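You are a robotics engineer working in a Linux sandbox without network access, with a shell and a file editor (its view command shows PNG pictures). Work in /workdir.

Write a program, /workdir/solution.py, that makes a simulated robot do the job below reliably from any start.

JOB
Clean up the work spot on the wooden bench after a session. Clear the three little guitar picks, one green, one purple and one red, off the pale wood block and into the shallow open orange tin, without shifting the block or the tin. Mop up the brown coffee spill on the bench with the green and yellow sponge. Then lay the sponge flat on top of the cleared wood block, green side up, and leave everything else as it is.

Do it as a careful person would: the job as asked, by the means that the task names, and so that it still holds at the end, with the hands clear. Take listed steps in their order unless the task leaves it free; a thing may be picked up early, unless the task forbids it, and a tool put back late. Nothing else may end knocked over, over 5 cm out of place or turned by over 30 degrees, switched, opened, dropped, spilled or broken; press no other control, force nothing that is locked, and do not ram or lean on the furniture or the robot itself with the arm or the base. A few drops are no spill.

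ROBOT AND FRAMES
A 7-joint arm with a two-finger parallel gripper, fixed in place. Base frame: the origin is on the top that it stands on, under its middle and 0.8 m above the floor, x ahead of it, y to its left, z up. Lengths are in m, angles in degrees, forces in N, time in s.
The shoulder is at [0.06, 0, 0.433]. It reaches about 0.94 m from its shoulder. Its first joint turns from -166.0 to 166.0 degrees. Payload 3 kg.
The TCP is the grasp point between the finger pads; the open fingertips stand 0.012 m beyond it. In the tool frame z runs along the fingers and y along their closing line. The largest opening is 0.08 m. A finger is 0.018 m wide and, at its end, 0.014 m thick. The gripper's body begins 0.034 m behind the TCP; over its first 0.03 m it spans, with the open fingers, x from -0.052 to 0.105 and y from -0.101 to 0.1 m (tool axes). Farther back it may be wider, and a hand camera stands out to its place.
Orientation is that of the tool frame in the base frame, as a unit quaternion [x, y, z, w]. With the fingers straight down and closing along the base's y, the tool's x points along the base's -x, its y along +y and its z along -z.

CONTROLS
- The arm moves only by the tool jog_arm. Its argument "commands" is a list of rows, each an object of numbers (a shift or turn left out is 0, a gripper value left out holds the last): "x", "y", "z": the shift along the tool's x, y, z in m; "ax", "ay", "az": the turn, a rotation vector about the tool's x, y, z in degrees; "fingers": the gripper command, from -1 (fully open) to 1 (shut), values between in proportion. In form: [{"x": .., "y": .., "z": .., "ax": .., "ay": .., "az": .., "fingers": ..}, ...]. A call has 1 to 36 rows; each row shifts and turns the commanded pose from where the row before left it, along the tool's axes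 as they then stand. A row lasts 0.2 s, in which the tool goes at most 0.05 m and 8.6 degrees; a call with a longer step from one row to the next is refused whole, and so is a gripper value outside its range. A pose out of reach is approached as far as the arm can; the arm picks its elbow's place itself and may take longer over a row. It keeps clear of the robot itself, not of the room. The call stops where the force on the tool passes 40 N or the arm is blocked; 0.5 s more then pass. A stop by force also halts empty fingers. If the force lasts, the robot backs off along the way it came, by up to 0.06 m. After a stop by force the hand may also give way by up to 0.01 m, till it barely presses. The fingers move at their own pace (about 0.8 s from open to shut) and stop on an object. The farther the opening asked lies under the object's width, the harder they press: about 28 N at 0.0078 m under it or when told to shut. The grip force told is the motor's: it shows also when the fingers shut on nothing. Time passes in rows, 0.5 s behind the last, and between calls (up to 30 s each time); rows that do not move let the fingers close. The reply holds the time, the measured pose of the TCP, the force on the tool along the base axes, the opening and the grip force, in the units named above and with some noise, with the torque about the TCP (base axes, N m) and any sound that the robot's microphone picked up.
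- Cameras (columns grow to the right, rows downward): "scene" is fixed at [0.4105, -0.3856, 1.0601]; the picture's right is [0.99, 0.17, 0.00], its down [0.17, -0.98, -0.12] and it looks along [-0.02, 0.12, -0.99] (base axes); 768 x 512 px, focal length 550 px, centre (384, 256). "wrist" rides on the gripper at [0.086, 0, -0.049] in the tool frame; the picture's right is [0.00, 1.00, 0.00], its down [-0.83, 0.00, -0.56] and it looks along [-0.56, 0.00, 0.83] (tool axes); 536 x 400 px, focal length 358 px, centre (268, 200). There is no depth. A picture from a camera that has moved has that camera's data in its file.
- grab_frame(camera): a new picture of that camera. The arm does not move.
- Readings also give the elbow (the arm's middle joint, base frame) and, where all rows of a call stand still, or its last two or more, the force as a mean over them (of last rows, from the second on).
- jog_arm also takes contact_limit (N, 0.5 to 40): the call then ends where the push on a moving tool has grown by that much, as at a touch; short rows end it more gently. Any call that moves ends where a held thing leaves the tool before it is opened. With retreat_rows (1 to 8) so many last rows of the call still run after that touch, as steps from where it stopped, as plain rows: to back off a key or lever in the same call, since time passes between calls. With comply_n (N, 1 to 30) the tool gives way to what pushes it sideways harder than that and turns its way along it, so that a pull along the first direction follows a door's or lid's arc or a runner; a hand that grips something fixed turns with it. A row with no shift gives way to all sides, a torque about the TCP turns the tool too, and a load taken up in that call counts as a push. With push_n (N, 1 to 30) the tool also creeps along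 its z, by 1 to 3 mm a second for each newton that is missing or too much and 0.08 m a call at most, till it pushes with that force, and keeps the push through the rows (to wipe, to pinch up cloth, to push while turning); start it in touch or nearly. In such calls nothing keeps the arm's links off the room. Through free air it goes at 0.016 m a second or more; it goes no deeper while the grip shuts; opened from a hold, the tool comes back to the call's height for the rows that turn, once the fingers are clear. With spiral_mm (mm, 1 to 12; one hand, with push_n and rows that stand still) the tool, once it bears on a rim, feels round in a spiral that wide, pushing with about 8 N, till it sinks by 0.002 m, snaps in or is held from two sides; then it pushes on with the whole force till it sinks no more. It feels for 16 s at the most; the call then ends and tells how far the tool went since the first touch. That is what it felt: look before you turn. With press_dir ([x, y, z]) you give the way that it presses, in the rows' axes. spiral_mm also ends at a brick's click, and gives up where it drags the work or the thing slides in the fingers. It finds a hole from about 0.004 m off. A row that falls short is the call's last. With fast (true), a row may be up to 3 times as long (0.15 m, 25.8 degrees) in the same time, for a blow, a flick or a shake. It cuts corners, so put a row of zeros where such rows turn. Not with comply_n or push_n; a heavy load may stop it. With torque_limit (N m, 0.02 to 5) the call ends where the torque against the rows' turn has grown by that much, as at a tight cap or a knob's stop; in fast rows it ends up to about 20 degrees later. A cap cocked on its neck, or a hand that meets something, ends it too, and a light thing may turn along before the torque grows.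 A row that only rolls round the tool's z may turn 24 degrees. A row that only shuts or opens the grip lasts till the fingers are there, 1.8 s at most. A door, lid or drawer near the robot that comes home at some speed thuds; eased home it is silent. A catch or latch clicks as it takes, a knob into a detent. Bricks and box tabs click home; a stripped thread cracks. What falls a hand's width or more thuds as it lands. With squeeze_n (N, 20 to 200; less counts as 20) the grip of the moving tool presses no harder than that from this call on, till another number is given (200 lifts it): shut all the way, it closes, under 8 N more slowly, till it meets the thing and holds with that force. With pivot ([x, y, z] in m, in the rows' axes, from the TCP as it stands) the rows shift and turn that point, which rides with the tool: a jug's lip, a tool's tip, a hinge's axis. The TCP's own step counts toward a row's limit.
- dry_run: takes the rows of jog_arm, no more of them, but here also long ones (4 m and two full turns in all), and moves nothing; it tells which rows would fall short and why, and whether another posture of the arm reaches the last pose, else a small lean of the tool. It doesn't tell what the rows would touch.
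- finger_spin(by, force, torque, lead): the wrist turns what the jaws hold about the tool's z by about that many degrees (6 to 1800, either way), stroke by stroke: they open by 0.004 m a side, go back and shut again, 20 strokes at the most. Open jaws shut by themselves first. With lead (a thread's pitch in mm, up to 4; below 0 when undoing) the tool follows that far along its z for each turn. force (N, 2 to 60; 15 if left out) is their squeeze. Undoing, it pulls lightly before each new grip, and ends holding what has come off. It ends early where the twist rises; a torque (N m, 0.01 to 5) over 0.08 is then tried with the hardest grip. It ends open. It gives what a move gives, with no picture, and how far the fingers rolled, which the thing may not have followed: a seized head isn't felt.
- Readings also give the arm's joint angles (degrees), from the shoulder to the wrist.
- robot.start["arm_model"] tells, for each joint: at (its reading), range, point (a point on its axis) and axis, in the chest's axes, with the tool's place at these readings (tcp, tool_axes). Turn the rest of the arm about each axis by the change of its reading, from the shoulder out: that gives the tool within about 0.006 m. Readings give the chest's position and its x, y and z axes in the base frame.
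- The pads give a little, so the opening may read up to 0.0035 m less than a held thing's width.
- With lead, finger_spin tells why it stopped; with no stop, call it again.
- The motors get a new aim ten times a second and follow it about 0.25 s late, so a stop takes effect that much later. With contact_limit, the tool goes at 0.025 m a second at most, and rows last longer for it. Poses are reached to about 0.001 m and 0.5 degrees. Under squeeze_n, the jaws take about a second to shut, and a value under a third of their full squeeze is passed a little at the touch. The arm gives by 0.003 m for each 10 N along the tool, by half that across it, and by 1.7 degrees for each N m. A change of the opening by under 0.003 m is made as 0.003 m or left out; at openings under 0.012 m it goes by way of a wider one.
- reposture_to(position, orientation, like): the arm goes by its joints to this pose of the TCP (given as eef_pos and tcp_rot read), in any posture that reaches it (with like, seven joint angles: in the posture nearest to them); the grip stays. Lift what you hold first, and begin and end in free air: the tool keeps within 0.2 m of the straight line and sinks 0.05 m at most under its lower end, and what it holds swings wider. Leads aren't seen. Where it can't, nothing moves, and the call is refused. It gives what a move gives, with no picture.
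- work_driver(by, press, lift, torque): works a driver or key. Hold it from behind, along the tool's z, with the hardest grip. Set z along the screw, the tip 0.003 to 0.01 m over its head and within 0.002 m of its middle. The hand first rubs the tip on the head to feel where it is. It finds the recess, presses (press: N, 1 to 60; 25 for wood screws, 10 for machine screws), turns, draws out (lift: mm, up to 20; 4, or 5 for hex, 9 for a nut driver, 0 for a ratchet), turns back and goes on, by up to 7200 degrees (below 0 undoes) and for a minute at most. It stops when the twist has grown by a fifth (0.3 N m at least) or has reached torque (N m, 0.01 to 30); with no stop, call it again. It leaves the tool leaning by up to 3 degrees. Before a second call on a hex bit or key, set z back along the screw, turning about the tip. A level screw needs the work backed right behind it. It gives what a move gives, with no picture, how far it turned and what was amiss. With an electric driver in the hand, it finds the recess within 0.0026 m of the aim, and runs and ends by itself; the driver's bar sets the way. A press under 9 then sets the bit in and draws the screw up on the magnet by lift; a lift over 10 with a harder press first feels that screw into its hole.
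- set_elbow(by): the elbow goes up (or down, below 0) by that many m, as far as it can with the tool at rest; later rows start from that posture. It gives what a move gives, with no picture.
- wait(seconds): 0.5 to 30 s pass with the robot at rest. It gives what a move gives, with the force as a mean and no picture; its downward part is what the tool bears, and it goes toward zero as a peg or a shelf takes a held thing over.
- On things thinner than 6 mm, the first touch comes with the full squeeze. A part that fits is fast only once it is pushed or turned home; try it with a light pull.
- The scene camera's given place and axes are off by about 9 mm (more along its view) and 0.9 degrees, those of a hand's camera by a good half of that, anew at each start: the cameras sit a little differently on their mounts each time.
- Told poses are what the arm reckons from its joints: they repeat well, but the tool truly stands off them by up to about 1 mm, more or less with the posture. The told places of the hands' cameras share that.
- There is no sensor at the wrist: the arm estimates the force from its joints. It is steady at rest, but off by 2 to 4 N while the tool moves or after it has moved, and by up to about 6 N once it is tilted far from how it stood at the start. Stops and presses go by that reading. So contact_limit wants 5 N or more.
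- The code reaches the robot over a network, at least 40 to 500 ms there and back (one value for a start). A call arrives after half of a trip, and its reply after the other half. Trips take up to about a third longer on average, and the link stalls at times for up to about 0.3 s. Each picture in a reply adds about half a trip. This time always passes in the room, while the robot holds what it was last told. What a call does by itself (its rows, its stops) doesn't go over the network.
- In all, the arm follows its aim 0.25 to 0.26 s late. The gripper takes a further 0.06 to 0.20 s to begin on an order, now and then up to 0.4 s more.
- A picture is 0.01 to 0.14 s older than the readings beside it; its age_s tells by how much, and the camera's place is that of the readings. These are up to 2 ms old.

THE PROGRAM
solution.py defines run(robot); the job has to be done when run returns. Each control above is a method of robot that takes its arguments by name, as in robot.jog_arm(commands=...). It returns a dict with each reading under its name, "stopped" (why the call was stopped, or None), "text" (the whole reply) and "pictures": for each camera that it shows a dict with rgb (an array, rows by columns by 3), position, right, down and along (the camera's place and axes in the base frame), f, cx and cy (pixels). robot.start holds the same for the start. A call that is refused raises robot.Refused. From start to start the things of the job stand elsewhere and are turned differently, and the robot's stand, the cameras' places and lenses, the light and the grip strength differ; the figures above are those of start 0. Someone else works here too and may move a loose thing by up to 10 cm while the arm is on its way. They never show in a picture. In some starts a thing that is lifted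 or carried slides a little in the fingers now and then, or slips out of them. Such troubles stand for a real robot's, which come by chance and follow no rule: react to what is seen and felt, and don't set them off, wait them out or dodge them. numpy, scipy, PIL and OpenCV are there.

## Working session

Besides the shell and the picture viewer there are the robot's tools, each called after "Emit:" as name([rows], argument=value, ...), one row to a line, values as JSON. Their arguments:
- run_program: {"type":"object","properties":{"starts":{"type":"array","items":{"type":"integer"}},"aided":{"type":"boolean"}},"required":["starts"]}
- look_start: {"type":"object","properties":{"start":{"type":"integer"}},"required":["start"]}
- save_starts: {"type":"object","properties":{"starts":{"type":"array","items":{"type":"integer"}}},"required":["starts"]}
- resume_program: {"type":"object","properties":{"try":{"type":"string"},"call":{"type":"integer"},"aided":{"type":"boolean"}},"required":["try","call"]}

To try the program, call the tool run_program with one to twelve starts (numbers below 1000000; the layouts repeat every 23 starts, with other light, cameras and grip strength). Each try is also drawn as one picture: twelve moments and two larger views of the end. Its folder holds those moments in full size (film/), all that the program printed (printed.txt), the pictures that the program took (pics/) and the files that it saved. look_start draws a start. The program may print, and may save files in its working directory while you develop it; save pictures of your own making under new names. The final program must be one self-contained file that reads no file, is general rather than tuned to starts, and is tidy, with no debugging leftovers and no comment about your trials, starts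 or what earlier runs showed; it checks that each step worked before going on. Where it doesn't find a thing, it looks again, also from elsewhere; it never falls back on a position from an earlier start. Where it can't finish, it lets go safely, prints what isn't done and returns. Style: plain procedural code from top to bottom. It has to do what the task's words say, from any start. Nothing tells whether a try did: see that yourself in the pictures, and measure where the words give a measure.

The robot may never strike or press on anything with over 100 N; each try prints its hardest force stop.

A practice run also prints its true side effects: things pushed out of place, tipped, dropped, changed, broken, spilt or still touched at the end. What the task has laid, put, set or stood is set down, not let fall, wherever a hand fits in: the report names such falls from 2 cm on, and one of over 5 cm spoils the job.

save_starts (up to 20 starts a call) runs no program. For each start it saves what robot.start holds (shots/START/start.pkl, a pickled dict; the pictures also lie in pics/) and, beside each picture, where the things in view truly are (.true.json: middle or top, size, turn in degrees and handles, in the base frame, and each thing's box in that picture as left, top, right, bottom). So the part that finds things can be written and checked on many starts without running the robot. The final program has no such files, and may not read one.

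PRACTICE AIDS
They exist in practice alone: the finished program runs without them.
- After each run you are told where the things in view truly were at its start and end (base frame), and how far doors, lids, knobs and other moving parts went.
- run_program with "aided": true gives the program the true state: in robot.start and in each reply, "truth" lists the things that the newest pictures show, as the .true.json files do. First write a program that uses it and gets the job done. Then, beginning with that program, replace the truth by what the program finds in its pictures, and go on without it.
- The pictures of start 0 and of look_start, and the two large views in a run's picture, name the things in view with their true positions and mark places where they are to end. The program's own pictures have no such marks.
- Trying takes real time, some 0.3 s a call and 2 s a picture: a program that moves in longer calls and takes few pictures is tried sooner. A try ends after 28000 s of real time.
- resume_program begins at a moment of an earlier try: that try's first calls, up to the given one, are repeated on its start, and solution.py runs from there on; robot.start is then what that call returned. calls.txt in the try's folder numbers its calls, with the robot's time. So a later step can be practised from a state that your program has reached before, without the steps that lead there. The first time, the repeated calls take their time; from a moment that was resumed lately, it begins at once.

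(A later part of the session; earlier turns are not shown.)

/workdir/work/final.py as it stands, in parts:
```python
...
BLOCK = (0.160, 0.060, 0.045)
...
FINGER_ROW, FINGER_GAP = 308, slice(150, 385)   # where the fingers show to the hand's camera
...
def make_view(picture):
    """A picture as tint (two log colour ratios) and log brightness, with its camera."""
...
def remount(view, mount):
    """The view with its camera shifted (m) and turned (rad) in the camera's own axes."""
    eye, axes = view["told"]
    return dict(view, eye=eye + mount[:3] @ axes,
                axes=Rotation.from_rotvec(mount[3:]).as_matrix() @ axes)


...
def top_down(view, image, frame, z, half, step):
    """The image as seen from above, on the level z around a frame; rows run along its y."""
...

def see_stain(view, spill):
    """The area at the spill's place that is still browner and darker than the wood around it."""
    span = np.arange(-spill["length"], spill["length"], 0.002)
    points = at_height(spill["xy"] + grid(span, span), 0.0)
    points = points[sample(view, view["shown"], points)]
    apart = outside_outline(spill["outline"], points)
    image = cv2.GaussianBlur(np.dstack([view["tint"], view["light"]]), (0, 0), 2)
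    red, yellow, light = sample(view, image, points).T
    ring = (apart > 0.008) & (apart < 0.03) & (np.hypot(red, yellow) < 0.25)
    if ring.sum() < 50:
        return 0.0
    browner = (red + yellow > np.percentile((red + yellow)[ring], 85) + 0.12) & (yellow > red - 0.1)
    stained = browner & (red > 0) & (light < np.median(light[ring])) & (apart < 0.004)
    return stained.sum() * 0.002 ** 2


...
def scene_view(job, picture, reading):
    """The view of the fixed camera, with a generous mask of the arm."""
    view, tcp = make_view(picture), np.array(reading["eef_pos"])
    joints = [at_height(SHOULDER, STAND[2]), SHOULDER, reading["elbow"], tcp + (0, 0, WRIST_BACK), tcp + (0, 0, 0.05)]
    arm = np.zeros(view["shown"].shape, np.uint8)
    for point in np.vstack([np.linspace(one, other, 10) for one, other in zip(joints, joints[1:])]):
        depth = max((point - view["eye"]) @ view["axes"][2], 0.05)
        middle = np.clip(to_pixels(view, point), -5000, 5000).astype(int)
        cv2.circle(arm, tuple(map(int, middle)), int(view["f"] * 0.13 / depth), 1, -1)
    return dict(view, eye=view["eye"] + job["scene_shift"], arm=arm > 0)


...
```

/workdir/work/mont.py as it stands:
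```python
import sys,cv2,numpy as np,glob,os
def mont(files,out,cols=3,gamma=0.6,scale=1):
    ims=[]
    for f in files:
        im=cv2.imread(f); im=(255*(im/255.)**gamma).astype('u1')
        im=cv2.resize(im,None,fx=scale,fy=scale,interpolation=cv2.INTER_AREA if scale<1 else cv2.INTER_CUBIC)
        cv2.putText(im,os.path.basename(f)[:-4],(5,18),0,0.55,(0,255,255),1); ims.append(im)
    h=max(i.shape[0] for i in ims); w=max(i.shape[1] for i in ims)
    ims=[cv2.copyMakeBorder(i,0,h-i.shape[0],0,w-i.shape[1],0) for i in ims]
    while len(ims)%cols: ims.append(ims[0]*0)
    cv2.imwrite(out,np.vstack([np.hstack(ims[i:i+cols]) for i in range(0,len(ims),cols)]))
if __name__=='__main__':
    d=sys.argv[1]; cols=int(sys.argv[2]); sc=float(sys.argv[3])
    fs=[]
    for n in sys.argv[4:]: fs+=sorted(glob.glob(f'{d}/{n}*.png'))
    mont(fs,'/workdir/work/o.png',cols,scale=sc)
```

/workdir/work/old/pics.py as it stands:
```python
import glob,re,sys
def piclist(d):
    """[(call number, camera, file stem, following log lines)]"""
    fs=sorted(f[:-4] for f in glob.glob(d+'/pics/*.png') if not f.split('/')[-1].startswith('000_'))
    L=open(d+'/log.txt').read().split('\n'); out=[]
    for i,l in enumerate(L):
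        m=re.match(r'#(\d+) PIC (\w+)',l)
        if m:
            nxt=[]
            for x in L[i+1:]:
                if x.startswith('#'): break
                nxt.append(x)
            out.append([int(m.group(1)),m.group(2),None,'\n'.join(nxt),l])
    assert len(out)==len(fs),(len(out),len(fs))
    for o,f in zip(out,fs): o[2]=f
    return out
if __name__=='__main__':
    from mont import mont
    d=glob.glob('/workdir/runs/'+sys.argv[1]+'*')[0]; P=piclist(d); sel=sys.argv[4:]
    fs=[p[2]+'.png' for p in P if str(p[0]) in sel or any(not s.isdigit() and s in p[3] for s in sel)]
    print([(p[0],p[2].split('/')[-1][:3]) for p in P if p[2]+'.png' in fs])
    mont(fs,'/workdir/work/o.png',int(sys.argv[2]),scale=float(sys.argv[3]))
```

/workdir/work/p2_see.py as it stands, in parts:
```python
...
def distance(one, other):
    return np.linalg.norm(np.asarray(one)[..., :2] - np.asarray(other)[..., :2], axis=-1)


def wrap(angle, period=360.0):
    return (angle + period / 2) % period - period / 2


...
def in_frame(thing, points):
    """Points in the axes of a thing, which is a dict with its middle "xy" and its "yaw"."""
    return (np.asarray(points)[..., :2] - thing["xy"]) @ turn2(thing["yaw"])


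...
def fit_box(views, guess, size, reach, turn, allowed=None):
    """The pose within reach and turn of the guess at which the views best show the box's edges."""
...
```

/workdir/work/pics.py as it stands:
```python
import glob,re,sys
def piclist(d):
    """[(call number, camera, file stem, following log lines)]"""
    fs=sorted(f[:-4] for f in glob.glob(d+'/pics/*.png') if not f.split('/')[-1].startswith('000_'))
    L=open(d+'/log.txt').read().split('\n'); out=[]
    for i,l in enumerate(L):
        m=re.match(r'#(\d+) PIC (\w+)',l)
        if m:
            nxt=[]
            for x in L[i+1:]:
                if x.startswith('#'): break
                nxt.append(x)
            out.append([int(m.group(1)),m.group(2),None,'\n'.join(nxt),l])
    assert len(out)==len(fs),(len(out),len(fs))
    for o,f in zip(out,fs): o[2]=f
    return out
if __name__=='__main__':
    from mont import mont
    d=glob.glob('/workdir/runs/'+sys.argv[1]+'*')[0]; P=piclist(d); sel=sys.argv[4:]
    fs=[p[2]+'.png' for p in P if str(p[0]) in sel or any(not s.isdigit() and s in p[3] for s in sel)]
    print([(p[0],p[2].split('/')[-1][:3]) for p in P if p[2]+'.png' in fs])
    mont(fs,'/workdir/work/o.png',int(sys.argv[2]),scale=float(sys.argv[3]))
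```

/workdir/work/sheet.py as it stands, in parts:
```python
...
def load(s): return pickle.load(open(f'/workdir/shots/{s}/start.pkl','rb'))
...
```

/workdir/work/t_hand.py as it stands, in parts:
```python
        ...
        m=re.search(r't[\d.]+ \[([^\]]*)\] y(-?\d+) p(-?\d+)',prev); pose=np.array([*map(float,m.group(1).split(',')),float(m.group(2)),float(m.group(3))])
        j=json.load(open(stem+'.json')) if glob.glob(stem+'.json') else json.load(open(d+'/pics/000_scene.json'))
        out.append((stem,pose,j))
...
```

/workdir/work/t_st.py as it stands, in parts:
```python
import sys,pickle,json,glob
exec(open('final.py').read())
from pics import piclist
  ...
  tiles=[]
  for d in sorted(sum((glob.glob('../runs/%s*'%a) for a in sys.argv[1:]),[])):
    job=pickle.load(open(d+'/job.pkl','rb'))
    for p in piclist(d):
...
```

Emit:
run_program(starts=[18,12,17,2,7,15], aided=true)

```text
start 18: the program ran to its end; ended at 311 s after 208 calls; force stops 0; side effects: none; picture: runs/016_start18/film.png
truly, at the start (base frame, m): guitar pick middle [0.353, 0.143, 0.046], turned -140.0 degrees; orange pick tin middle [0.108, 0.269, 0.01], turned 39.0 degrees; guitar pick middle [0.382, 0.128, 0.046], turned 0.0 degrees; guitar pick middle [0.408, 0.127, 0.046], turned -109.0 degrees; sponge middle [0.61, 0.037, 0.016]; wood block middle [0.382, 0.13, 0.023], turned 0.0 degrees; backup drive copy key middle [0.365, 0.332, 0.053], slid to -0.0 (shut 0.0, open 0.002); mug middle [0.14, 0.45, 0.048], turned 40.0 degrees; backup drive middle [0.4, 0.39, 0.025], turned 0.0 degrees; backup drive erase key middle [0.435, 0.332, 0.053], slid to -0.0 (shut 0.0, open 0.002); backup drive plug middle [0.47, 0.629, 0.15], turned 0.0 degrees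; backup drive cord middle [0.442, 0.573, 0.034]; rechargeable cell middle [0.145, 0.161, 0.006], turned 0.0 degrees; cell charger refresh key middle [-0.04, 0.366, 0.033], slid to -0.0 (shut 0.0, open 0.002); cell charger middle [-0.08, 0.41, 0.015], turned 0.0 degrees; cell tester middle [-0.058, 0.2, 0.014], turned 0.0 degrees
truly, at the end (base frame, m): guitar pick middle [0.097, 0.272, 0.006], turned -13.0 degrees; orange pick tin middle [0.108, 0.269, 0.01], turned 38.0 degrees; guitar pick middle [0.102, 0.281, 0.008], turned 165.0 degrees; sponge middle [0.388, 0.132, 0.061]; wood block middle [0.382, 0.13, 0.023], turned 0.0 degrees; backup drive copy key middle [0.365, 0.332, 0.053], slid to -0.0 (shut 0.0, open 0.002); backup drive erase key middle [0.435, 0.332, 0.053], slid to -0.0 (shut 0.0, open 0.002); egg shaker middle [0.572, 0.15, 0.02], turned 30.0 degrees; backup drive middle [0.4, 0.39, 0.025], turned 0.0 degrees; metronome tempo weight middle [0.662, 0.255, 0.14], slid to 0.04 (shut 0.0, open 0.075); metronome release switch middle [0.662, 0.229, 0.036], turned to -7.0 degrees (shut -7.0, open 7.0); metronome pendulum middle [0.662, 0.26, 0.047], turned to -0.0 degrees (shut -32.0, open 32.0); metronome middle [0.662, 0.293, 0.11], turned 0.0 degrees; mug middle [0.14, 0.45, 0.048], turned 40.0 degrees; metronome winding key middle [0.735, 0.312, 0.04], turned to 0.0 degrees (shut 0.0, open 360.0)
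truly, parts that move: backup drive copy key slides from 0 (shut) to 2 (open) mm: -0 at the start, -0 to -0 on the way, -0 at the end; backup drive erase key slides from 0 (shut) to 2 (open) mm: -0 at the start, -0 to -0 on the way, -0 at the end; cell charger refresh key slides from 0 (shut) to 2 (open) mm: -0 at the start, -0 to -0 on the way, -0 at the end; metronome tempo weight slides from 0 (shut) to 75 (open) mm: 40 at the start, 40 to 40 on the way, 40 at the end; metronome release switch turns from -7 (shut) to 7 (open) degrees: -7 at the start, -7 to -7 on the way, -7 at the end; metronome pendulum turns from -32 (shut) to 32 (open) degrees: -0 at the start, -0 to -0 on the way, -0 at the end; metronome winding key turns from 0 (shut) to 360 (open) degrees: 0 at the start, 0 to 0 on the way, 0 at the end; cell tester test key slides from 0 (shut) to 2 (open) mm: -0 at the start, -0 to -0 on the way, -0 at the end
All done.
t 310.6 cpu 25

start 12: the program ran to its end; ended at 271 s after 184 calls; force stops 0; side effects: none; picture: runs/016_start12/film.png
truly, at the start (base frame, m): guitar pick middle [0.217, -0.374, 0.046], turned 43.0 degrees; orange pick tin middle [0.399, -0.45, 0.01], turned 128.0 degrees; guitar pick middle [0.177, -0.358, 0.046], turned 135.0 degrees; guitar pick middle [0.135, -0.334, 0.046], turned -52.0 degrees; sponge middle [0.244, -0.127, 0.016]; wood block middle [0.175, -0.359, 0.023], turned 135.0 degrees; backup drive middle [-0.099, -0.453, 0.025], turned 135.0 degrees; egg shaker middle [0.027, -0.239, 0.02], turned 165.0 degrees; mug middle [0.042, -0.679, 0.048], turned 175.0 degrees; rechargeable cell middle [0.321, -0.548, 0.006], turned 135.0 degrees; backup drive cord middle [-0.258, -0.552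, 0.034]; rechargeable cell middle [0.347, -0.574, 0.006], turned 135.0 degrees
truly, at the end (base frame, m): guitar pick middle [0.389, -0.443, 0.006], turned 61.0 degrees; orange pick tin middle [0.399, -0.45, 0.01], turned 128.0 degrees; guitar pick middle [0.396, -0.462, 0.005], turned -119.0 degrees; guitar pick middle [0.415, -0.44, 0.005], turned -30.0 degrees; sponge middle [0.17, -0.361, 0.061]; wood block middle [0.175, -0.359, 0.023], turned 135.0 degrees; backup drive copy key middle [-0.033, -0.436, 0.053], slid to -0.0 (shut 0.0, open 0.002); backup drive erase key middle [-0.083, -0.387, 0.053], slid to -0.0 (shut 0.0, open 0.002); backup drive middle [-0.099, -0.453, 0.025], turned 135.0 degrees; metronome middle [-0.138, -0.276, 0.11], turned 135.0 degrees; rechargeable cell middle [0.321, -0.548, 0.006], turned 135.0 degrees; rechargeable cell middle [0.347, -0.574, 0.006], turned 135.0 degrees; mug middle [0.042, -0.679, 0.048], turned 175.0 degrees; rechargeable cell middle [0.372, -0.599, 0.006], turned 135.0 degrees; rechargeable cell middle [0.398, -0.625, 0.006], turned 135.0 degrees
truly, parts that move: cell tester test key slides from 0 (shut) to 2 (open) mm: -0 at the start, -0 to -0 on the way, -0 at the end; backup drive copy key slides from 0 (shut) to 2 (open) mm: -0 at the start, -0 to -0 on the way, -0 at the end; metronome release switch turns from -7 (shut) to 7 (open) degrees: -7 at the start, -7 to -7 on the way, -7 at the end; metronome pendulum turns from -32 (shut) to 32 (open) degrees: -0 at the start, -0 to -0 on the way, -0 at the end; backup drive erase key slides from 0 (shut) to 2 (open) mm: -0 at the start, -0 to -0 on the way, -0 at the end
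All done.
t 271.2 cpu 25

start 17: the program ran to its end; ended at 253 s after 198 calls; force stops 0; side effects: none; picture: runs/016_start17/film.png
truly, at the start (base frame, m): guitar pick middle [0.382, -0.141, 0.046], turned -173.0 degrees; orange pick tin middle [0.634, 0.005, 0.01], turned -144.0 degrees; guitar pick middle [0.343, -0.128, 0.046], turned 180.0 degrees; guitar pick middle [0.313, -0.116, 0.046], turned 7.0 degrees; sponge middle [0.272, 0.069, 0.016]; wood block middle [0.343, -0.13, 0.023], turned 180.0 degrees; rechargeable cell middle [0.58, -0.161, 0.006], turned 180.0 degrees; rechargeable cell middle [0.616, -0.161, 0.006], turned 180.0 degrees; rechargeable cell middle [0.652, -0.161, 0.006], turned 180.0 degrees; rechargeable cell middle [0.688, -0.161, 0.006], turned 180.0 degrees; cell tester test key middle [0.765, -0.184, 0.031], slid to -0.0 (shut 0.0, open 0.002)
truly, at the end (base frame, m): guitar pick middle [0.645, -0.007, 0.006], turned -167.0 degrees; orange pick tin middle [0.634, 0.005, 0.01], turned -144.0 degrees; guitar pick middle [0.62, 0.028, 0.006], turned -167.0 degrees; guitar pick middle [0.632, 0.007, 0.005], turned 58.0 degrees; sponge middle [0.344, -0.129, 0.061]; wood block middle [0.346, -0.129, 0.023], turned 180.0 degrees; backup drive copy key middle [0.285, -0.332, 0.053], slid to -0.0 (shut 0.0, open 0.002); backup drive erase key middle [0.215, -0.332, 0.053], slid to -0.0 (shut 0.0, open 0.002); metronome tempo weight middle [0.063, -0.255, 0.14], slid to 0.04 (shut 0.0, open 0.075); backup drive middle [0.25, -0.39, 0.025], turned 180.0 degrees; rechargeable cell middle [0.58, -0.161, 0.006], turned 180.0 degrees; metronome pendulum middle [0.063, -0.26, 0.047], turned to -0.0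 degrees (shut -32.0, open 32.0); rechargeable cell middle [0.616, -0.161, 0.006], turned 180.0 degrees; metronome middle [0.063, -0.293, 0.11], turned 180.0 degrees; rechargeable cell middle [0.652, -0.161, 0.006], turned 180.0 degrees; mug middle [0.51, -0.45, 0.048], turned -140.0 degrees
truly, parts that move: cell tester test key slides from 0 (shut) to 2 (open) mm: -0 at the start, -0 to -0 on the way, -0 at the end; backup drive copy key slides from 0 (shut) to 2 (open) mm: -0 at the start, -0 to -0 on the way, -0 at the end; metronome tempo weight slides from 0 (shut) to 75 (open) mm: 40 at the start, 40 to 40 on the way, 40 at the end; backup drive erase key slides from 0 (shut) to 2 (open) mm: -0 at the start, -0 to -0 on the way, -0 at the end; metronome release switch turns from -7 (shut) to 7 (open) degrees: -7 at the start, -7 to -7 on the way, -7 at the end; metronome pendulum turns from -32 (shut) to 32 (open) degrees: -0 at the start, -0 to -0 on the way, -0 at the end; cell charger refresh key slides from 0 (shut) to 2 (open) mm: -0 at the start, -0 to -0 on the way, -0 at the end
All done.
t 253.1 cpu 26

start 2: the program ran to its end; ended at 348 s after 204 calls; force stops 0; side effects: none; picture: runs/016_start2/film.png
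truly, at the start (base frame, m): guitar pick middle [0.667, 0.103, 0.046], turned -175.0 degrees; orange pick tin middle [0.508, 0.278, 0.01], turned -140.0 degrees; guitar pick middle [0.7, 0.099, 0.046], turned 0.0 degrees; guitar pick middle [0.738, 0.119, 0.046], turned 180.0 degrees; sponge middle [0.881, -0.01, 0.016]; wood block middle [0.7, 0.101, 0.023], turned 0.0 degrees; rechargeable cell middle [0.463, 0.131, 0.006], turned 0.0 degrees; rechargeable cell middle [0.427, 0.131, 0.006], turned 0.0 degrees; rechargeable cell middle [0.391, 0.131, 0.006], turned 0.0 degrees; rechargeable cell middle [0.355, 0.131, 0.006], turned 0.0 degrees; cell tester test key middle [0.278, 0.155, 0.031], slid to -0.0 (shut 0.0, open 0.002); cell tester middle [0.26, 0.171, 0.014], turned 0.0 degrees
truly, at the end (base frame, m): guitar pick middle [0.499, 0.271, 0.006], turned -152.0 degrees; orange pick tin middle [0.508, 0.278, 0.01], turned -140.0 degrees; guitar pick middle [0.495, 0.299, 0.006], turned 60.0 degrees; guitar pick middle [0.51, 0.277, 0.005], turned -163.0 degrees; sponge middle [0.703, 0.101, 0.061]; wood block middle [0.7, 0.101, 0.023], turned 0.0 degrees; backup drive copy key middle [0.715, 0.332, 0.053], slid to -0.0 (shut 0.0, open 0.002); egg shaker middle [0.89, 0.121, 0.02], turned 30.0 degrees; backup drive erase key middle [0.785, 0.332, 0.053], slid to -0.0 (shut 0.0, open 0.002); rechargeable cell middle [0.427, 0.131, 0.006], turned 0.0 degrees; backup drive middle [0.75, 0.39, 0.025], turned 0.0 degrees; rechargeable cell middle [0.391, 0.131, 0.006], turned 0.0 degrees; metronome release switch middle [0.98, 0.2, 0.036], turned to -7.0 degrees (shut -7.0, open 7.0); metronome pendulum middle [0.98, 0.231, 0.047], turned to -0.0 degrees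 (shut -32.0, open 32.0); metronome middle [0.98, 0.264, 0.11], turned 0.0 degrees; mug middle [0.49, 0.45, 0.048], turned 40.0 degrees
truly, parts that move: cell tester test key slides from 0 (shut) to 2 (open) mm: -0 at the start, -0 to -0 on the way, -0 at the end; backup drive copy key slides from 0 (shut) to 2 (open) mm: -0 at the start, -0 to -0 on the way, -0 at the end; backup drive erase key slides from 0 (shut) to 2 (open) mm: -0 at the start, -0 to -0 on the way, -0 at the end; cell charger refresh key slides from 0 (shut) to 2 (open) mm: -0 at the start, -0 to -0 on the way, -0 at the end; metronome release switch turns from -7 (shut) to 7 (open) degrees: -7 at the start, -7 to -7 on the way, -7 at the end; metronome pendulum turns from -32 (shut) to 32 (open) degrees: -0 at the start, -0 to -0 on the way, -0 at the end
All done.
t 347.4 cpu 28

start 7: the program ran to its end; ended at 286 s after 216 calls; force stops 0; side effects: none; picture: runs/016_start7/film.png
truly, at the start (base frame, m): guitar pick middle [0.65, 0.079, 0.046], turned 0.0 degrees; orange pick tin middle [0.66, 0.195, 0.01], turned -56.0 degrees; guitar pick middle [0.7, 0.079, 0.046], turned 0.0 degrees; guitar pick middle [0.75, 0.079, 0.046], turned 0.0 degrees; sponge middle [0.889, -0.027, 0.016]; wood block middle [0.7, 0.081, 0.023], turned 0.0 degrees; rechargeable cell middle [0.463, 0.111, 0.006], turned 0.0 degrees; rechargeable cell middle [0.427, 0.111, 0.006], turned 0.0 degrees; rechargeable cell middle [0.391, 0.111, 0.006], turned 0.0 degrees; rechargeable cell middle [0.355, 0.111, 0.006], turned 0.0 degrees
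truly, at the end (base frame, m): guitar pick middle [0.641, 0.181, 0.006], turned 101.0 degrees; orange pick tin middle [0.66, 0.195, 0.01], turned -56.0 degrees; guitar pick middle [0.644, 0.198, 0.005], turned 11.0 degrees; guitar pick middle [0.669, 0.19, 0.005], turned 11.0 degrees; sponge middle [0.701, 0.08, 0.061]; wood block middle [0.699, 0.081, 0.023], turned 0.0 degrees; egg shaker middle [0.89, 0.101, 0.02], turned 30.0 degrees; backup drive copy key middle [0.715, 0.332, 0.053], slid to -0.0 (shut 0.0, open 0.002); backup drive erase key middle [0.785, 0.332, 0.053], slid to -0.0 (shut 0.0, open 0.002); metronome tempo weight middle [0.98, 0.206, 0.14], slid to 0.04 (shut 0.0, open 0.075); metronome release switch middle [0.98, 0.18, 0.036], turned to -7.0 degrees (shut -7.0, open 7.0); backup drive middle [0.75, 0.39, 0.025], turned 0.0 degrees; metronome pendulum middle [0.98, 0.211, 0.047], turned to -0.0 degrees (shut -32.0, open 32.0); metronome middle [0.98, 0.244, 0.11], turned 0.0 degrees; mug middle [0.49, 0.45, 0.048], turned 40.0 degrees
truly, parts that move: cell tester test key slides from 0 (shut) to 2 (open) mm: -0 at the start, -0 to -0 on the way, -0 at the end; backup drive copy key slides from 0 (shut) to 2 (open) mm: -0 at the start, -0 to -0 on the way, -0 at the end; backup drive erase key slides from 0 (shut) to 2 (open) mm: -0 at the start, -0 to -0 on the way, -0 at the end; metronome tempo weight slides from 0 (shut) to 75 (open) mm: 40 at the start, 40 to 40 on the way, 40 at the end; metronome release switch turns from -7 (shut) to 7 (open) degrees: -7 at the start, -7 to -7 on the way, -7 at the end; metronome pendulum turns from -32 (shut) to 32 (open) degrees: -0 at the start, -0 to -0 on the way, -0 at the end; cell charger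 refresh key slides from 0 (shut) to 2 (open) mm: -0 at the start, -0 to -0 on the way, -0 at the end
All done.
t 285.7 cpu 33

start 15: the program ran to its end; ended at 318 s after 207 calls; force stops 0; side effects: none; picture: runs/016_start15/film.png
truly, at the start (base frame, m): guitar pick middle [0.668, 0.203, 0.046], turned -104.0 degrees; orange pick tin middle [0.433, 0.098, 0.01], turned 153.0 degrees; guitar pick middle [0.7, 0.191, 0.046], turned 0.0 degrees; guitar pick middle [0.762, 0.197, 0.046], turned 51.0 degrees; sponge middle [0.862, 0.058, 0.016]; wood block middle [0.7, 0.193, 0.023], turned 0.0 degrees; rechargeable cell middle [0.463, 0.224, 0.006], turned 0.0 degrees; rechargeable cell middle [0.427, 0.224, 0.006], turned 0.0 degrees; rechargeable cell middle [0.391, 0.224, 0.006], turned 0.0 degrees; rechargeable cell middle [0.355, 0.224, 0.006], turned 0.0 degrees; backup drive copy key middle [0.715, 0.332, 0.053], slid to -0.0 (shut 0.0, open 0.002); mug middle [0.49, 0.45, 0.048], turned 40.0 degrees; cell tester test key middle [0.278, 0.247, 0.031], slid to -0.0 (shut 0.0, open 0.002); cell charger refresh key middle [0.31, 0.366, 0.033], slid to -0.0 (shut 0.0, open 0.002); backup drive erase key middle [0.785, 0.332, 0.053], slid to -0.0 (shut 0.0, open 0.002); cell tester middle [0.26, 0.263, 0.014], turned 0.0 degrees
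truly, at the end (base frame, m): guitar pick middle [0.436, 0.085, 0.005], turned -94.0 degrees; orange pick tin middle [0.433, 0.098, 0.01], turned 153.0 degrees; guitar pick middle [0.443, 0.125, 0.006], turned -49.0 degrees; guitar pick middle [0.425, 0.113, 0.005], turned 86.0 degrees; sponge middle [0.703, 0.187, 0.061]; wood block middle [0.7, 0.193, 0.023], turned 0.0 degrees; backup drive copy key middle [0.715, 0.332, 0.053], slid to -0.0 (shut 0.0, open 0.002); backup drive erase key middle [0.785, 0.332, 0.053], slid to -0.0 (shut 0.0, open 0.002); backup drive middle [0.75, 0.39, 0.025], turned 0.0 degrees; egg shaker middle [0.89, 0.213, 0.02], turned 30.0 degrees; rechargeable cell middle [0.463, 0.224, 0.006], turned 0.0 degrees; rechargeable cell middle [0.427, 0.224, 0.006], turned 0.0 degrees; metronome tempo weight middle [0.98, 0.318, 0.14], slid to 0.04 (shut 0.0, open 0.075); rechargeable cell middle [0.391, 0.224, 0.006], turned 0.0 degrees; mug middle [0.49, 0.45, 0.048], turned 40.0 degrees; metronome release switch middle [0.98, 0.292, 0.036], turned to -7.0 degrees (shut -7.0, open 7.0)
truly, parts that move: backup drive copy key slides from 0 (shut) to 2 (open) mm: -0 at the start, -0 to -0 on the way, -0 at the end; cell tester test key slides from 0 (shut) to 2 (open) mm: -0 at the start, -0 to -0 on the way, -0 at the end; cell charger refresh key slides from 0 (shut) to 2 (open) mm: -0 at the start, -0 to -0 on the way, -0 at the end; backup drive erase key slides from 0 (shut) to 2 (open) mm: -0 at the start, -0 to -0 on the way, -0 at the end; metronome tempo weight slides from 0 (shut) to 75 (open) mm: 40 at the start, 40 to 40 on the way, 40 at the end; metronome release switch turns from -7 (shut) to 7 (open) degrees: -7 at the start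, -7 to -7 on the way, -7 at the end; metronome pendulum turns from -32 (shut) to 32 (open) degrees: -0 at the start, -0 to -0 on the way, -0 at the end; metronome winding key turns from 0 (shut) to 360 (open) degrees: 0 at the start, 0 to 0 on the way, 0 at the end
All done.
t 317.5 cpu 33
```

```bash
cd /workdir/work && cat > summ.py <<'E'
import sys,re,glob,pickle,ast
import numpy as np
for d in sorted(sum((glob.glob('../runs/%s*'%a) for a in sys.argv[1:]),[])):
    try: L=open(d+'/log.txt').read().split('\n')
    except Exception: continue
    ev=[]; last={}; n=0; wz=[]; fmax=0
    for l in L:
        m=re.match(r'#(\d+)',l)
        if m: n=int(m.group(1))
        if l.startswith('>> '):
            k=l[3:]; c={'take_pick':'P','hover_over_pick':'h','shift_sponge':'SHIFT','grasp_sponge':'G','wipe':'W','find_block':'B','set_sponge_down':'D','search_picks':'SEARCH','tin_shows_all_picks':'COUNT'}.get(k)
            if c: ev.append(c)
        if 'REFUSED' in l: ev.append('REF@%d'%n)
        if 'held thing left' in l: ev.append(('slip' if float(re.search(r' g ([\d.]+)',l).group(1))<2 else 'shift')+'@%d'%n)
        if 'SHORT' in l: ev.append('SHORT@%d'%n)
        if 'blocked' in l: ev.append('BLOCKED@%d'%n)
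        if 'Traceback' in l: ev.append('CRASH')
        if '= fit_box' in l: ev.append('(%.1f)'%float(re.search(r'score:([-\d.]+)',l).group(1)))
        if '= see_stain' in l:
            a=float(l.split('->')[1].split()[0])
            if a: ev.append('st%.0f'%(a*1e6))
        if re.search(r'= see_(tin|sponge|spill)  -> None',l) and any(e=='h' for e in ev): ev.append('no'+l.split()[1][4:7]+'@%d'%n)
        if ' push' in l: wz.append(float(re.search(r'\[[^\]]*, ([-\d.]+)\]',l).group(1)))
        if ' PIC ' in l:
            for name,c,yaw in ast.literal_eval(l[l.index('['):]):
                if name in('wood b','orange'):
                    if name in last and np.hypot(*(np.array(c[:2])-last[name]))>.0045: ev.append('MOVED-%s%.0fmm@%d'%(name[:2],1000*np.hypot(*(np.array(c[:2])-last[name])),n))
                    last[name]=np.array(c[:2])
        m=re.search(r"\['(.*)'\]$",l)
        if m and not m.group(1).startswith('mean force') and 'PIC' not in l: ev.append('<%s>@%d'%(m.group(1)[:50],n))
    print(d[8:],' '.join(ev),'wz%.3f'%min(wz) if wz else '')
E
python3 summ.py 015 016
cat > spills.py <<'E'
import sys,pickle,json,glob
exec(open('final.py').read())
from PIL import Image
def loadview(stem,mount):
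    j=json.load(open(stem+'.json')); j['rgb']=np.array(Image.open(stem+'.png').convert('RGB')); return remount(make_view(j),mount),j['rgb']
from pics import piclist
tiles=[]
for d in sorted(sum((glob.glob('../runs/%s*'%a) for a in sys.argv[1:]),[])):
    job=pickle.load(open(d+'/job.pkl','rb')); P=piclist(d); row=[]
    sel=[p for p in P if 'see_spill  -> {' in p[3] and p[1]=='wrist'][-1:]
    i=[k for k,p in enumerate(P) if 'see_stain' in p[3]]
    if not i: continue
    sel+=[P[i[-1]-1],P[i[-1]]]
    for p in sel:
        v,rgb=loadview(p[2],job['mount']); im=top_down(v,rgb,{'xy':job['spill']['xy'],'yaw':0},0,.07,.001)
        im=np.uint8(np.clip(im*130/np.median(im[im>0]),0,255))[...,::-1].copy(); row.append(im)
    cv2.putText(row[0],d[8:].replace('start',''),(2,12),0,.45,(0,255,255)); tiles.append(np.hstack(row+[row[0][:,:6]*0]))
while len(tiles)%3: tiles.append(tiles[0]*0)
cv2.imwrite('o.png',np.vstack([np.hstack(tiles[i:i+3]) for i in range(0,len(tiles),3)]))
E
python3 spills.py 016
```

```text
Traceback (most recent call last):
  File "/workdir/work/summ.py", line 20, in <module>
    a=float(l.split('->')[1].split()[0])
ValueError: could not convert string to float: '[]'
```

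View /workdir/work/o.png

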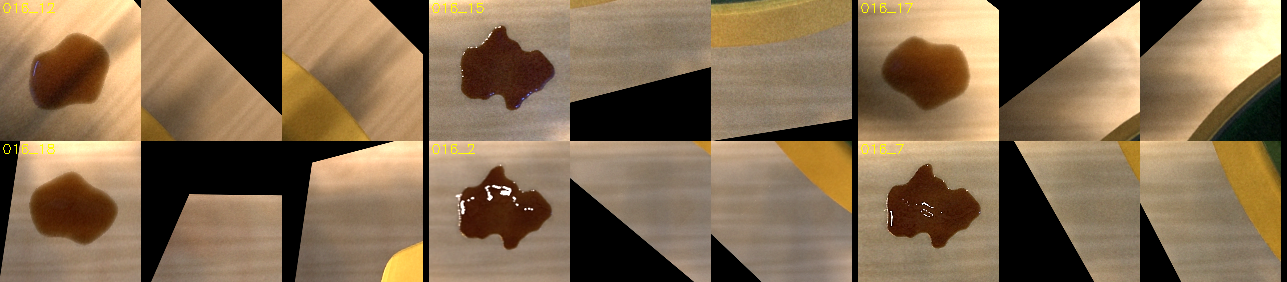

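```bash
cd /workdir/work && python3 summ.py 016; cat > ends.py <<'E'
import sys,pickle,json,glob
exec(open('final.py').read())
from PIL import Image
tiles=[]
for d in sorted(sum((glob.glob('../runs/%s*'%a) for a in sys.argv[1:]),[])):
    job=pickle.load(open(d+'/job.pkl','rb')); j=json.load(open(d+'/pics/000_scene.json')); row=[]
    fs=sorted(glob.glob(d+'/film/*.png'))
    for f in (fs[0],fs[-2],fs[-1]):
        j['rgb']=np.array(Image.open(f).convert('RGB').resize((768,512))); v=make_view(j); v['eye']=v['eye']+job['scene_shift']
        im=top_down(v,j['rgb'],{'xy':job['spill']['xy'],'yaw':0},0,.07,.001)
        row.append(np.uint8(np.clip(im*130/max(np.median(im),1),0,255))[...,::-1].copy())
    cv2.putText(row[0],d[8:].replace('start',''),(2,12),0,.45,(0,255,255)); tiles.append(np.hstack(row+[row[0][:,:6]*0]))
while len(tiles)%3: tiles.append(tiles[0]*0)
cv2.imwrite('o.png',np.vstack([np.hstack(tiles[i:i+3]) for i in range(0,len(tiles),3)]))
E
python3 ends.py 016 015
```

```text
016_start12 (9.1) h P h P h P G W B (6.4) D wz0.017
016_start15 (8.6) h P h P h P SHIFT G shift@155 G W B (5.3) D wz0.016
016_start17 (8.2) h P h P h P G W B (6.5) D wz0.017
016_start18 (9.2) h P h P h P G W B (7.0) D wz0.017
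016_start2 (8.2) h P h P h P SHIFT G G W B (7.8) D wz0.017
016_start7 (8.0) h P h P h P SHIFT G shift@146 G shift@158 W B (6.0) (4.5) (4.9) D wz0.013
```

View /workdir/work/o.png

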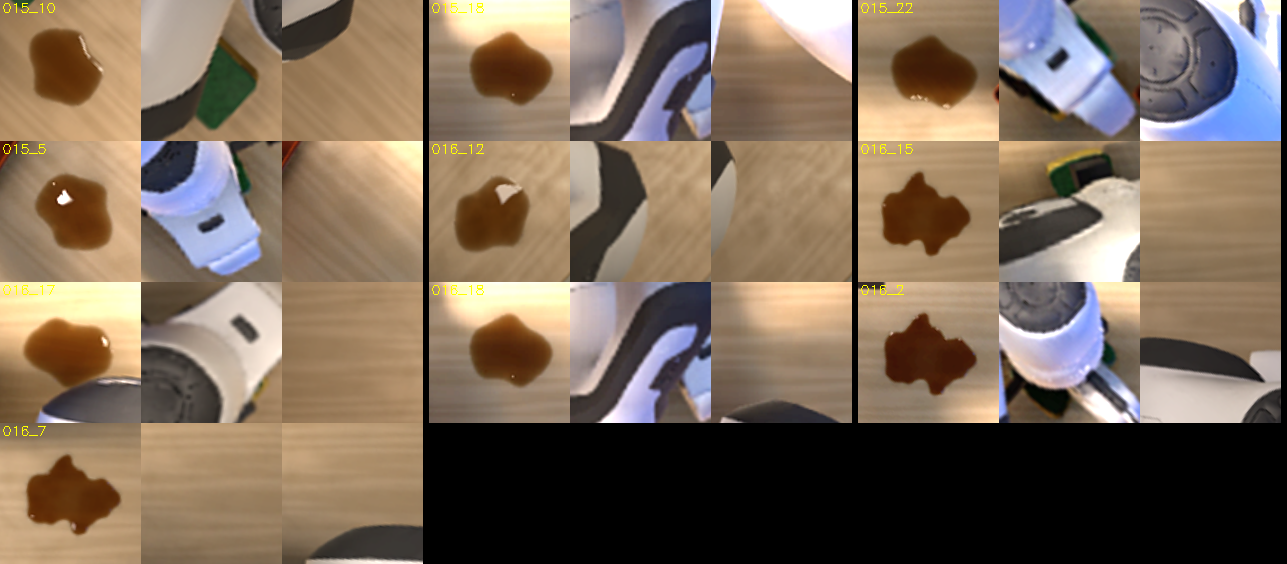

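```bash
cd /workdir/work && for r in 7 15 12 18; do grep "fit_box\|grasp {" ../runs/016_start$r/log.txt | cut -c1-140; grep -o "'wood b', [^)]*" ../runs/016_start$r/log.txt | tail -1; done; python3 - <<'E'
from pics import *
from mont import mont
fs=[]
for r in ('016_start7','016_start15'):
    P=piclist('/workdir/runs/'+r)
    for i,p in enumerate(P):
        if 'fit_box' in p[3] and i>8: fs+= [P[i-1][2]+'.png',p[2]+'.png']
mont(fs,'o.png',4,scale=.7)
E
```

```text
  = fit_box  -> {xy:[0.7183,0.0975],yaw:0,score:8.045} (4.2s)
  = grasp {0:0.2121,15:1.779,25:2.612,-12:1.212} [[0.8897,-0.027,0.024,19.0417,0.0,0.0],inf]
  = grasp {0:0.2121,15:1.779,25:2.612,-12:1.212} [[0.8001,-0.0329,0.024,199.1872,0.0,0.0],0.2198]
  = fit_box  -> {xy:[0.7023,0.0805],yaw:0,score:5.97} (1.3s)
  = fit_box  -> {xy:[0.7024,0.0835],yaw:-2,score:4.475} (1.6s)
  = fit_box  -> {xy:[0.7014,0.0805],yaw:3,score:4.876} (1.4s)
'wood b', [0.699, 0.081, 0.023], 0.0
  = fit_box  -> {xy:[0.6982,0.1946],yaw:-2,score:8.637} (4.1s)
  = grasp {0:0.08914,15:1.381,25:2.214,-12:1.131} [[0.8626,0.0581,0.024,131.2949,0.0,0.0],inf]
  = grasp {0:0.08914,15:1.381,25:2.214,-12:1.131} [[0.7993,0.0327,0.024,131.4444,0.0,0.0],0.09797]
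  = fit_box  -> {xy:[0.7031,0.1875],yaw:0,score:5.267} (1.6s)
'wood b', [0.7, 0.193, 0.023], 0.0
  = fit_box  -> {xy:[0.1744,-0.3564],yaw:-45,score:9.064} (3.6s)
  = grasp {0:0.006921,15:1.444,25:2.428,-12:1.007} [[0.2441,-0.1265,0.024,329.8994,-12.0,0.0],1.023]
  = fit_box  -> {xy:[0.1701,-0.3592],yaw:-45,score:6.365} (1.0s)
'wood b', [0.175, -0.359, 0.023], 135.0
  = fit_box  -> {xy:[0.3845,0.129],yaw:-1,score:9.206} (4.4s)
  = grasp {-12:1.2} [[0.6102,0.0365,0.024,205.149,-12.0,0.0],1.594]
  = fit_box  -> {xy:[0.3878,0.1328],yaw:-3,score:6.987} (1.5s)
'wood b', [0.382, 0.13, 0.023], 0.0
```

View /workdir/work/o.png

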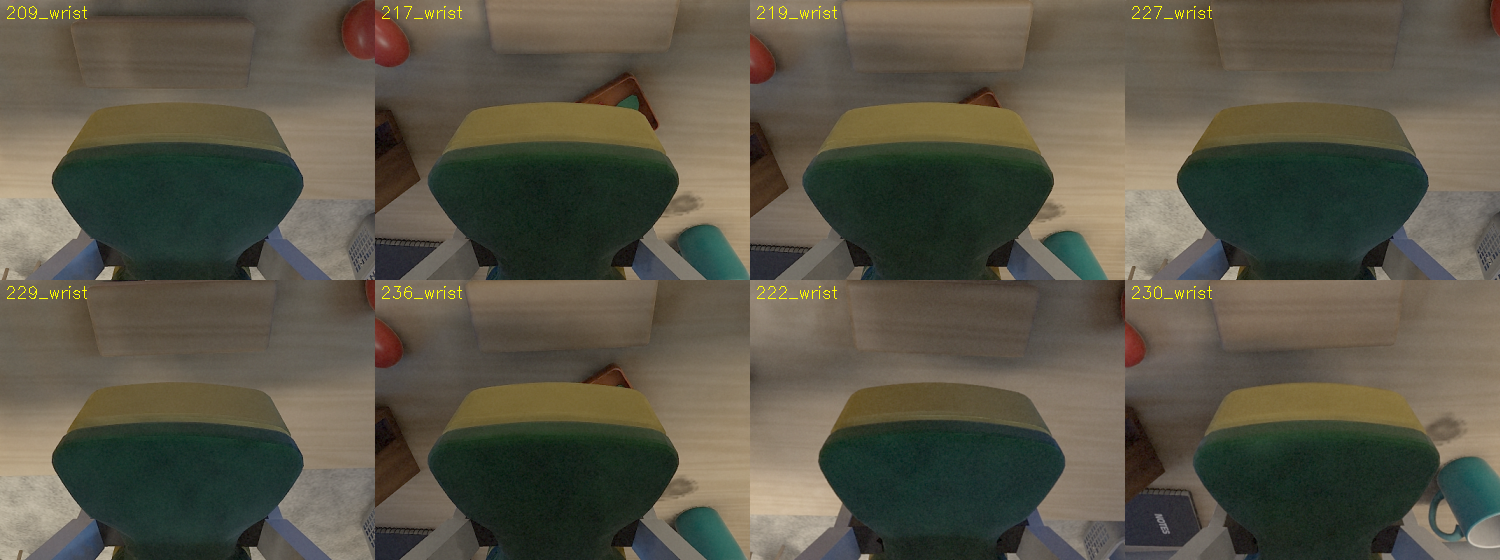

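```bash
cd /workdir/work && cat > blockdata.py <<'E'
import sys,pickle,json,glob,ast
exec(open('final.py').read())
from PIL import Image
from pics import piclist
def loadview(stem,mount,top=308,gap=True):
    j=json.load(open(stem+'.json')); j['rgb']=np.array(Image.open(stem+'.png').convert('RGB')); v=remount(make_view(j),mount); v['shown'][top:]=False
    if gap: v['shown'][top:,FINGER_GAP]=True
    v['rgb']=j['rgb']; return v
def cases(pats):
    for d in sorted(sum((glob.glob('../runs/%s*'%a) for a in pats),[])):
        job=pickle.load(open(d+'/job.pkl','rb')); P=piclist(d); first=True; tb=None
        for i,p in enumerate(P):
            T=ast.literal_eval(p[4][p[4].index('['):])
            for t in T:
                if t[0]=='wood b': tb={'xy':np.array(t[1][:2]),'yaw':t[2]}
            if 'fit_box' in p[3]:
                if first: 
                    picks=[np.array(t[1][:2]) for t in T if t[0]=='guitar']
                    yield d[8:],'survey',[loadview(q[2],job['mount']) for q in P[i-3:i+1]],tb,picks
                elif int(d[8:11])>=16: yield d[8:],'held',[loadview(q[2],job['mount'],125,False) for q in P[i-1:i+1]],tb,None
                first=False
if __name__=='__main__':
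    rows=[]
    for name,kind,views,tb,picks in cases(['016_start7','016_start15']):
        if kind!='survey': continue
        row=[]
        for v in views:
            im=top_down(v,v['rgb'],tb,BLOCK[2],.12,.0007); im=np.uint8(np.clip(im*130/np.median(im[im>0]),0,255))[...,::-1].copy(); c=im.shape[0]//2
            for sx in(-1,1):
              for sy in(-1,1): cv2.circle(im,(int(c+sx*.08/.0007),int(c+sy*.03/.0007)),2,(0,0,255),-1)
            row.append(im[50:-50])
        rows.append(np.hstack(row))
    cv2.imwrite('o.png',np.vstack(rows))
E
python3 blockdata.py
```

```text
(no output)
```

View /workdir/work/o.png

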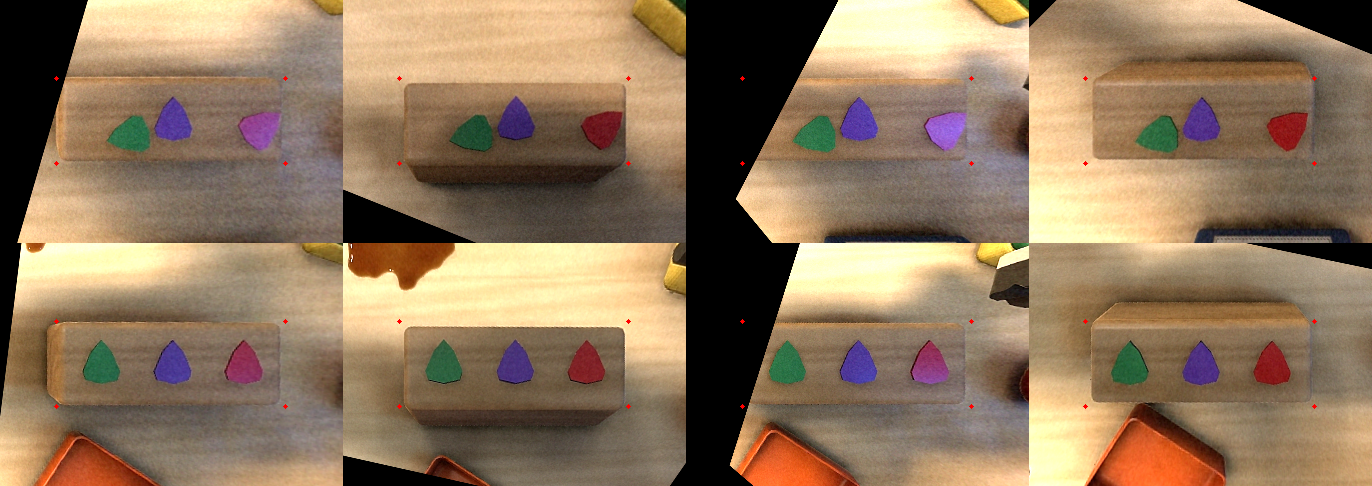

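```bash
cd /workdir/work && cat > t_blk.py <<'E'
from blockdata import *
import blockdata as B
C=list(cases(['011','012','015','016']))
print(len(C))
def ev(size,mask,sharp):
    out=[]
    for name,kind,views,tb,picks in C:
        vs=[dict(v,shown=v['shown']&(np.linalg.norm(v['tint'],axis=2)<mask)) for v in views]
        if sharp: vs=[dict(v,light=v['light']-cv2.GaussianBlur(v['light'],(0,0),sharp)) for v in vs]
        g={'xy':tb['xy']+(.004,-.003),'yaw':tb['yaw']+1.3}
        f=fit_box(vs,g,size,.04,6); e=in_frame(tb,f['xy'])*1000
        out.append((kind,e[0],e[1],wrap(f['yaw']-tb['yaw'],180),f['score']))
    for k in('survey','held'):
        a=np.array([o[1:] for o in out if o[0]==k]); print(size,mask,sharp,k,'rms',np.sqrt((a[:,:3]**2).mean(0)).round(1),'max',np.abs(a[:,:3]).max(0).round(1),'score',a[:,3].min().round(1),np.median(a[:,3]).round(1),flush=True)
ev(BLOCK,9,0); ev((.155,.055,.045),9,0); ev((.155,.055,.045),.3,0); ev((.156,.056,.044),.3,0); ev((.156,.056,.044),.22,0); ev((.156,.056,.044),.3,5)
E
python3 t_blk.py
```

```text
25
(0.16, 0.06, 0.045) 9 0 survey rms [5.1 4.3 2.4] max [18.3 17.2  4.7] score 7.7 8.4
(0.16, 0.06, 0.045) 9 0 held rms [3.1 3.3 0.7] max [5.  5.1 1.7] score 5.2 6.2
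(0.155, 0.055, 0.045) 9 0 survey rms [0.5 1.1 1.1] max [1.1 3.  2.7] score 8.8 9.6
(0.155, 0.055, 0.045) 9 0 held rms [1.2 1.7 0.9] max [3.  2.1 1.7] score 6.1 7.2
(0.155, 0.055, 0.045) 0.3 0 survey rms [0.9 1.  1.2] max [2.9 2.1 2.7] score 7.9 9.1
(0.155, 0.055, 0.045) 0.3 0 held rms [1.2 1.7 0.9] max [3.  2.1 1.7] score 6.1 7.2
(0.156, 0.056, 0.044) 0.3 0 survey rms [1.1 1.  1.4] max [2.3 2.1 3.7] score 7.8 9.0
(0.156, 0.056, 0.044) 0.3 0 held rms [1.1 1.7 0.5] max [3.  3.1 0.7] score 6.2 7.2
(0.156, 0.056, 0.044) 0.22 0 survey rms [3.4 2.1 1.3] max [12.9  3.9  3.3] score 5.7 6.5
(0.156, 0.056, 0.044) 0.22 0 held rms [6.4 1.8 0.5] max [18.1  3.1  0.7] score 5.9 6.6
(0.156, 0.056, 0.044) 0.3 5 survey rms [1.1 1.1 1.1] max [1.9 2.9 2.7] score 7.7 8.6
(0.156, 0.056, 0.044) 0.3 5 held rms [0.6 1.4 0.6] max [1.  2.1 1.3] score 6.0 7.0
```

```bash
cd /workdir/work && cat > t_blk2.py <<'E'
from blockdata import *
C=list(cases(['011','012','015','016'])); size=(.155,.055,.045)
for mask in (9,.35):
    o=[]
    for name,kind,views,tb,picks in C[::1]:
        vs=[dict(v,shown=v['shown']&(np.linalg.norm(v['tint'],axis=2)<mask)) for v in views]
        f=fit_box(vs,tb,size,.006,3)
        far=lambda m,yaw:(distance(m,tb['xy'])>.012)|(abs(wrap(yaw-tb['yaw'],180))>10)
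        g=fit_box(vs,tb,size,.08,21,far)
        o.append('%s%.1f/%.1f'%(kind[0],f['score'],g['score']))
    print(mask,' '.join(o),flush=True)
E
python3 t_blk2.py
```

```text
9 s9.7/9.2 s9.9/9.1 s9.4/8.7 s10.0/9.2 s10.7/9.0 s9.5/8.2 s9.5/8.6 s9.6/8.9 s10.7/9.1 s9.5/8.3 s9.2/8.4 s9.9/9.0 h7.9/6.4 s10.2/9.0 h6.8/5.5 s9.4/8.5 h7.8/6.3 s10.6/9.1 h9.0/7.8 s9.3/8.0 h9.4/8.1 s8.8/8.3 h6.3/5.6 h6.1/5.0 h6.5/5.7
0.35 s9.0/8.2 s9.9/8.5 s9.1/8.4 s9.8/8.5 s10.6/9.1 s9.2/7.9 s9.5/8.3 s9.2/8.4 s10.6/9.0 s9.2/7.9 s9.2/8.0 s9.4/8.5 h7.9/6.4 s10.0/8.9 h6.8/5.5 s8.8/8.2 h7.8/6.3 s10.6/9.1 h9.0/7.8 s9.1/8.0 h9.4/8.1 s8.6/7.8 h6.3/5.6 h6.1/5.0 h6.5/5.5
```

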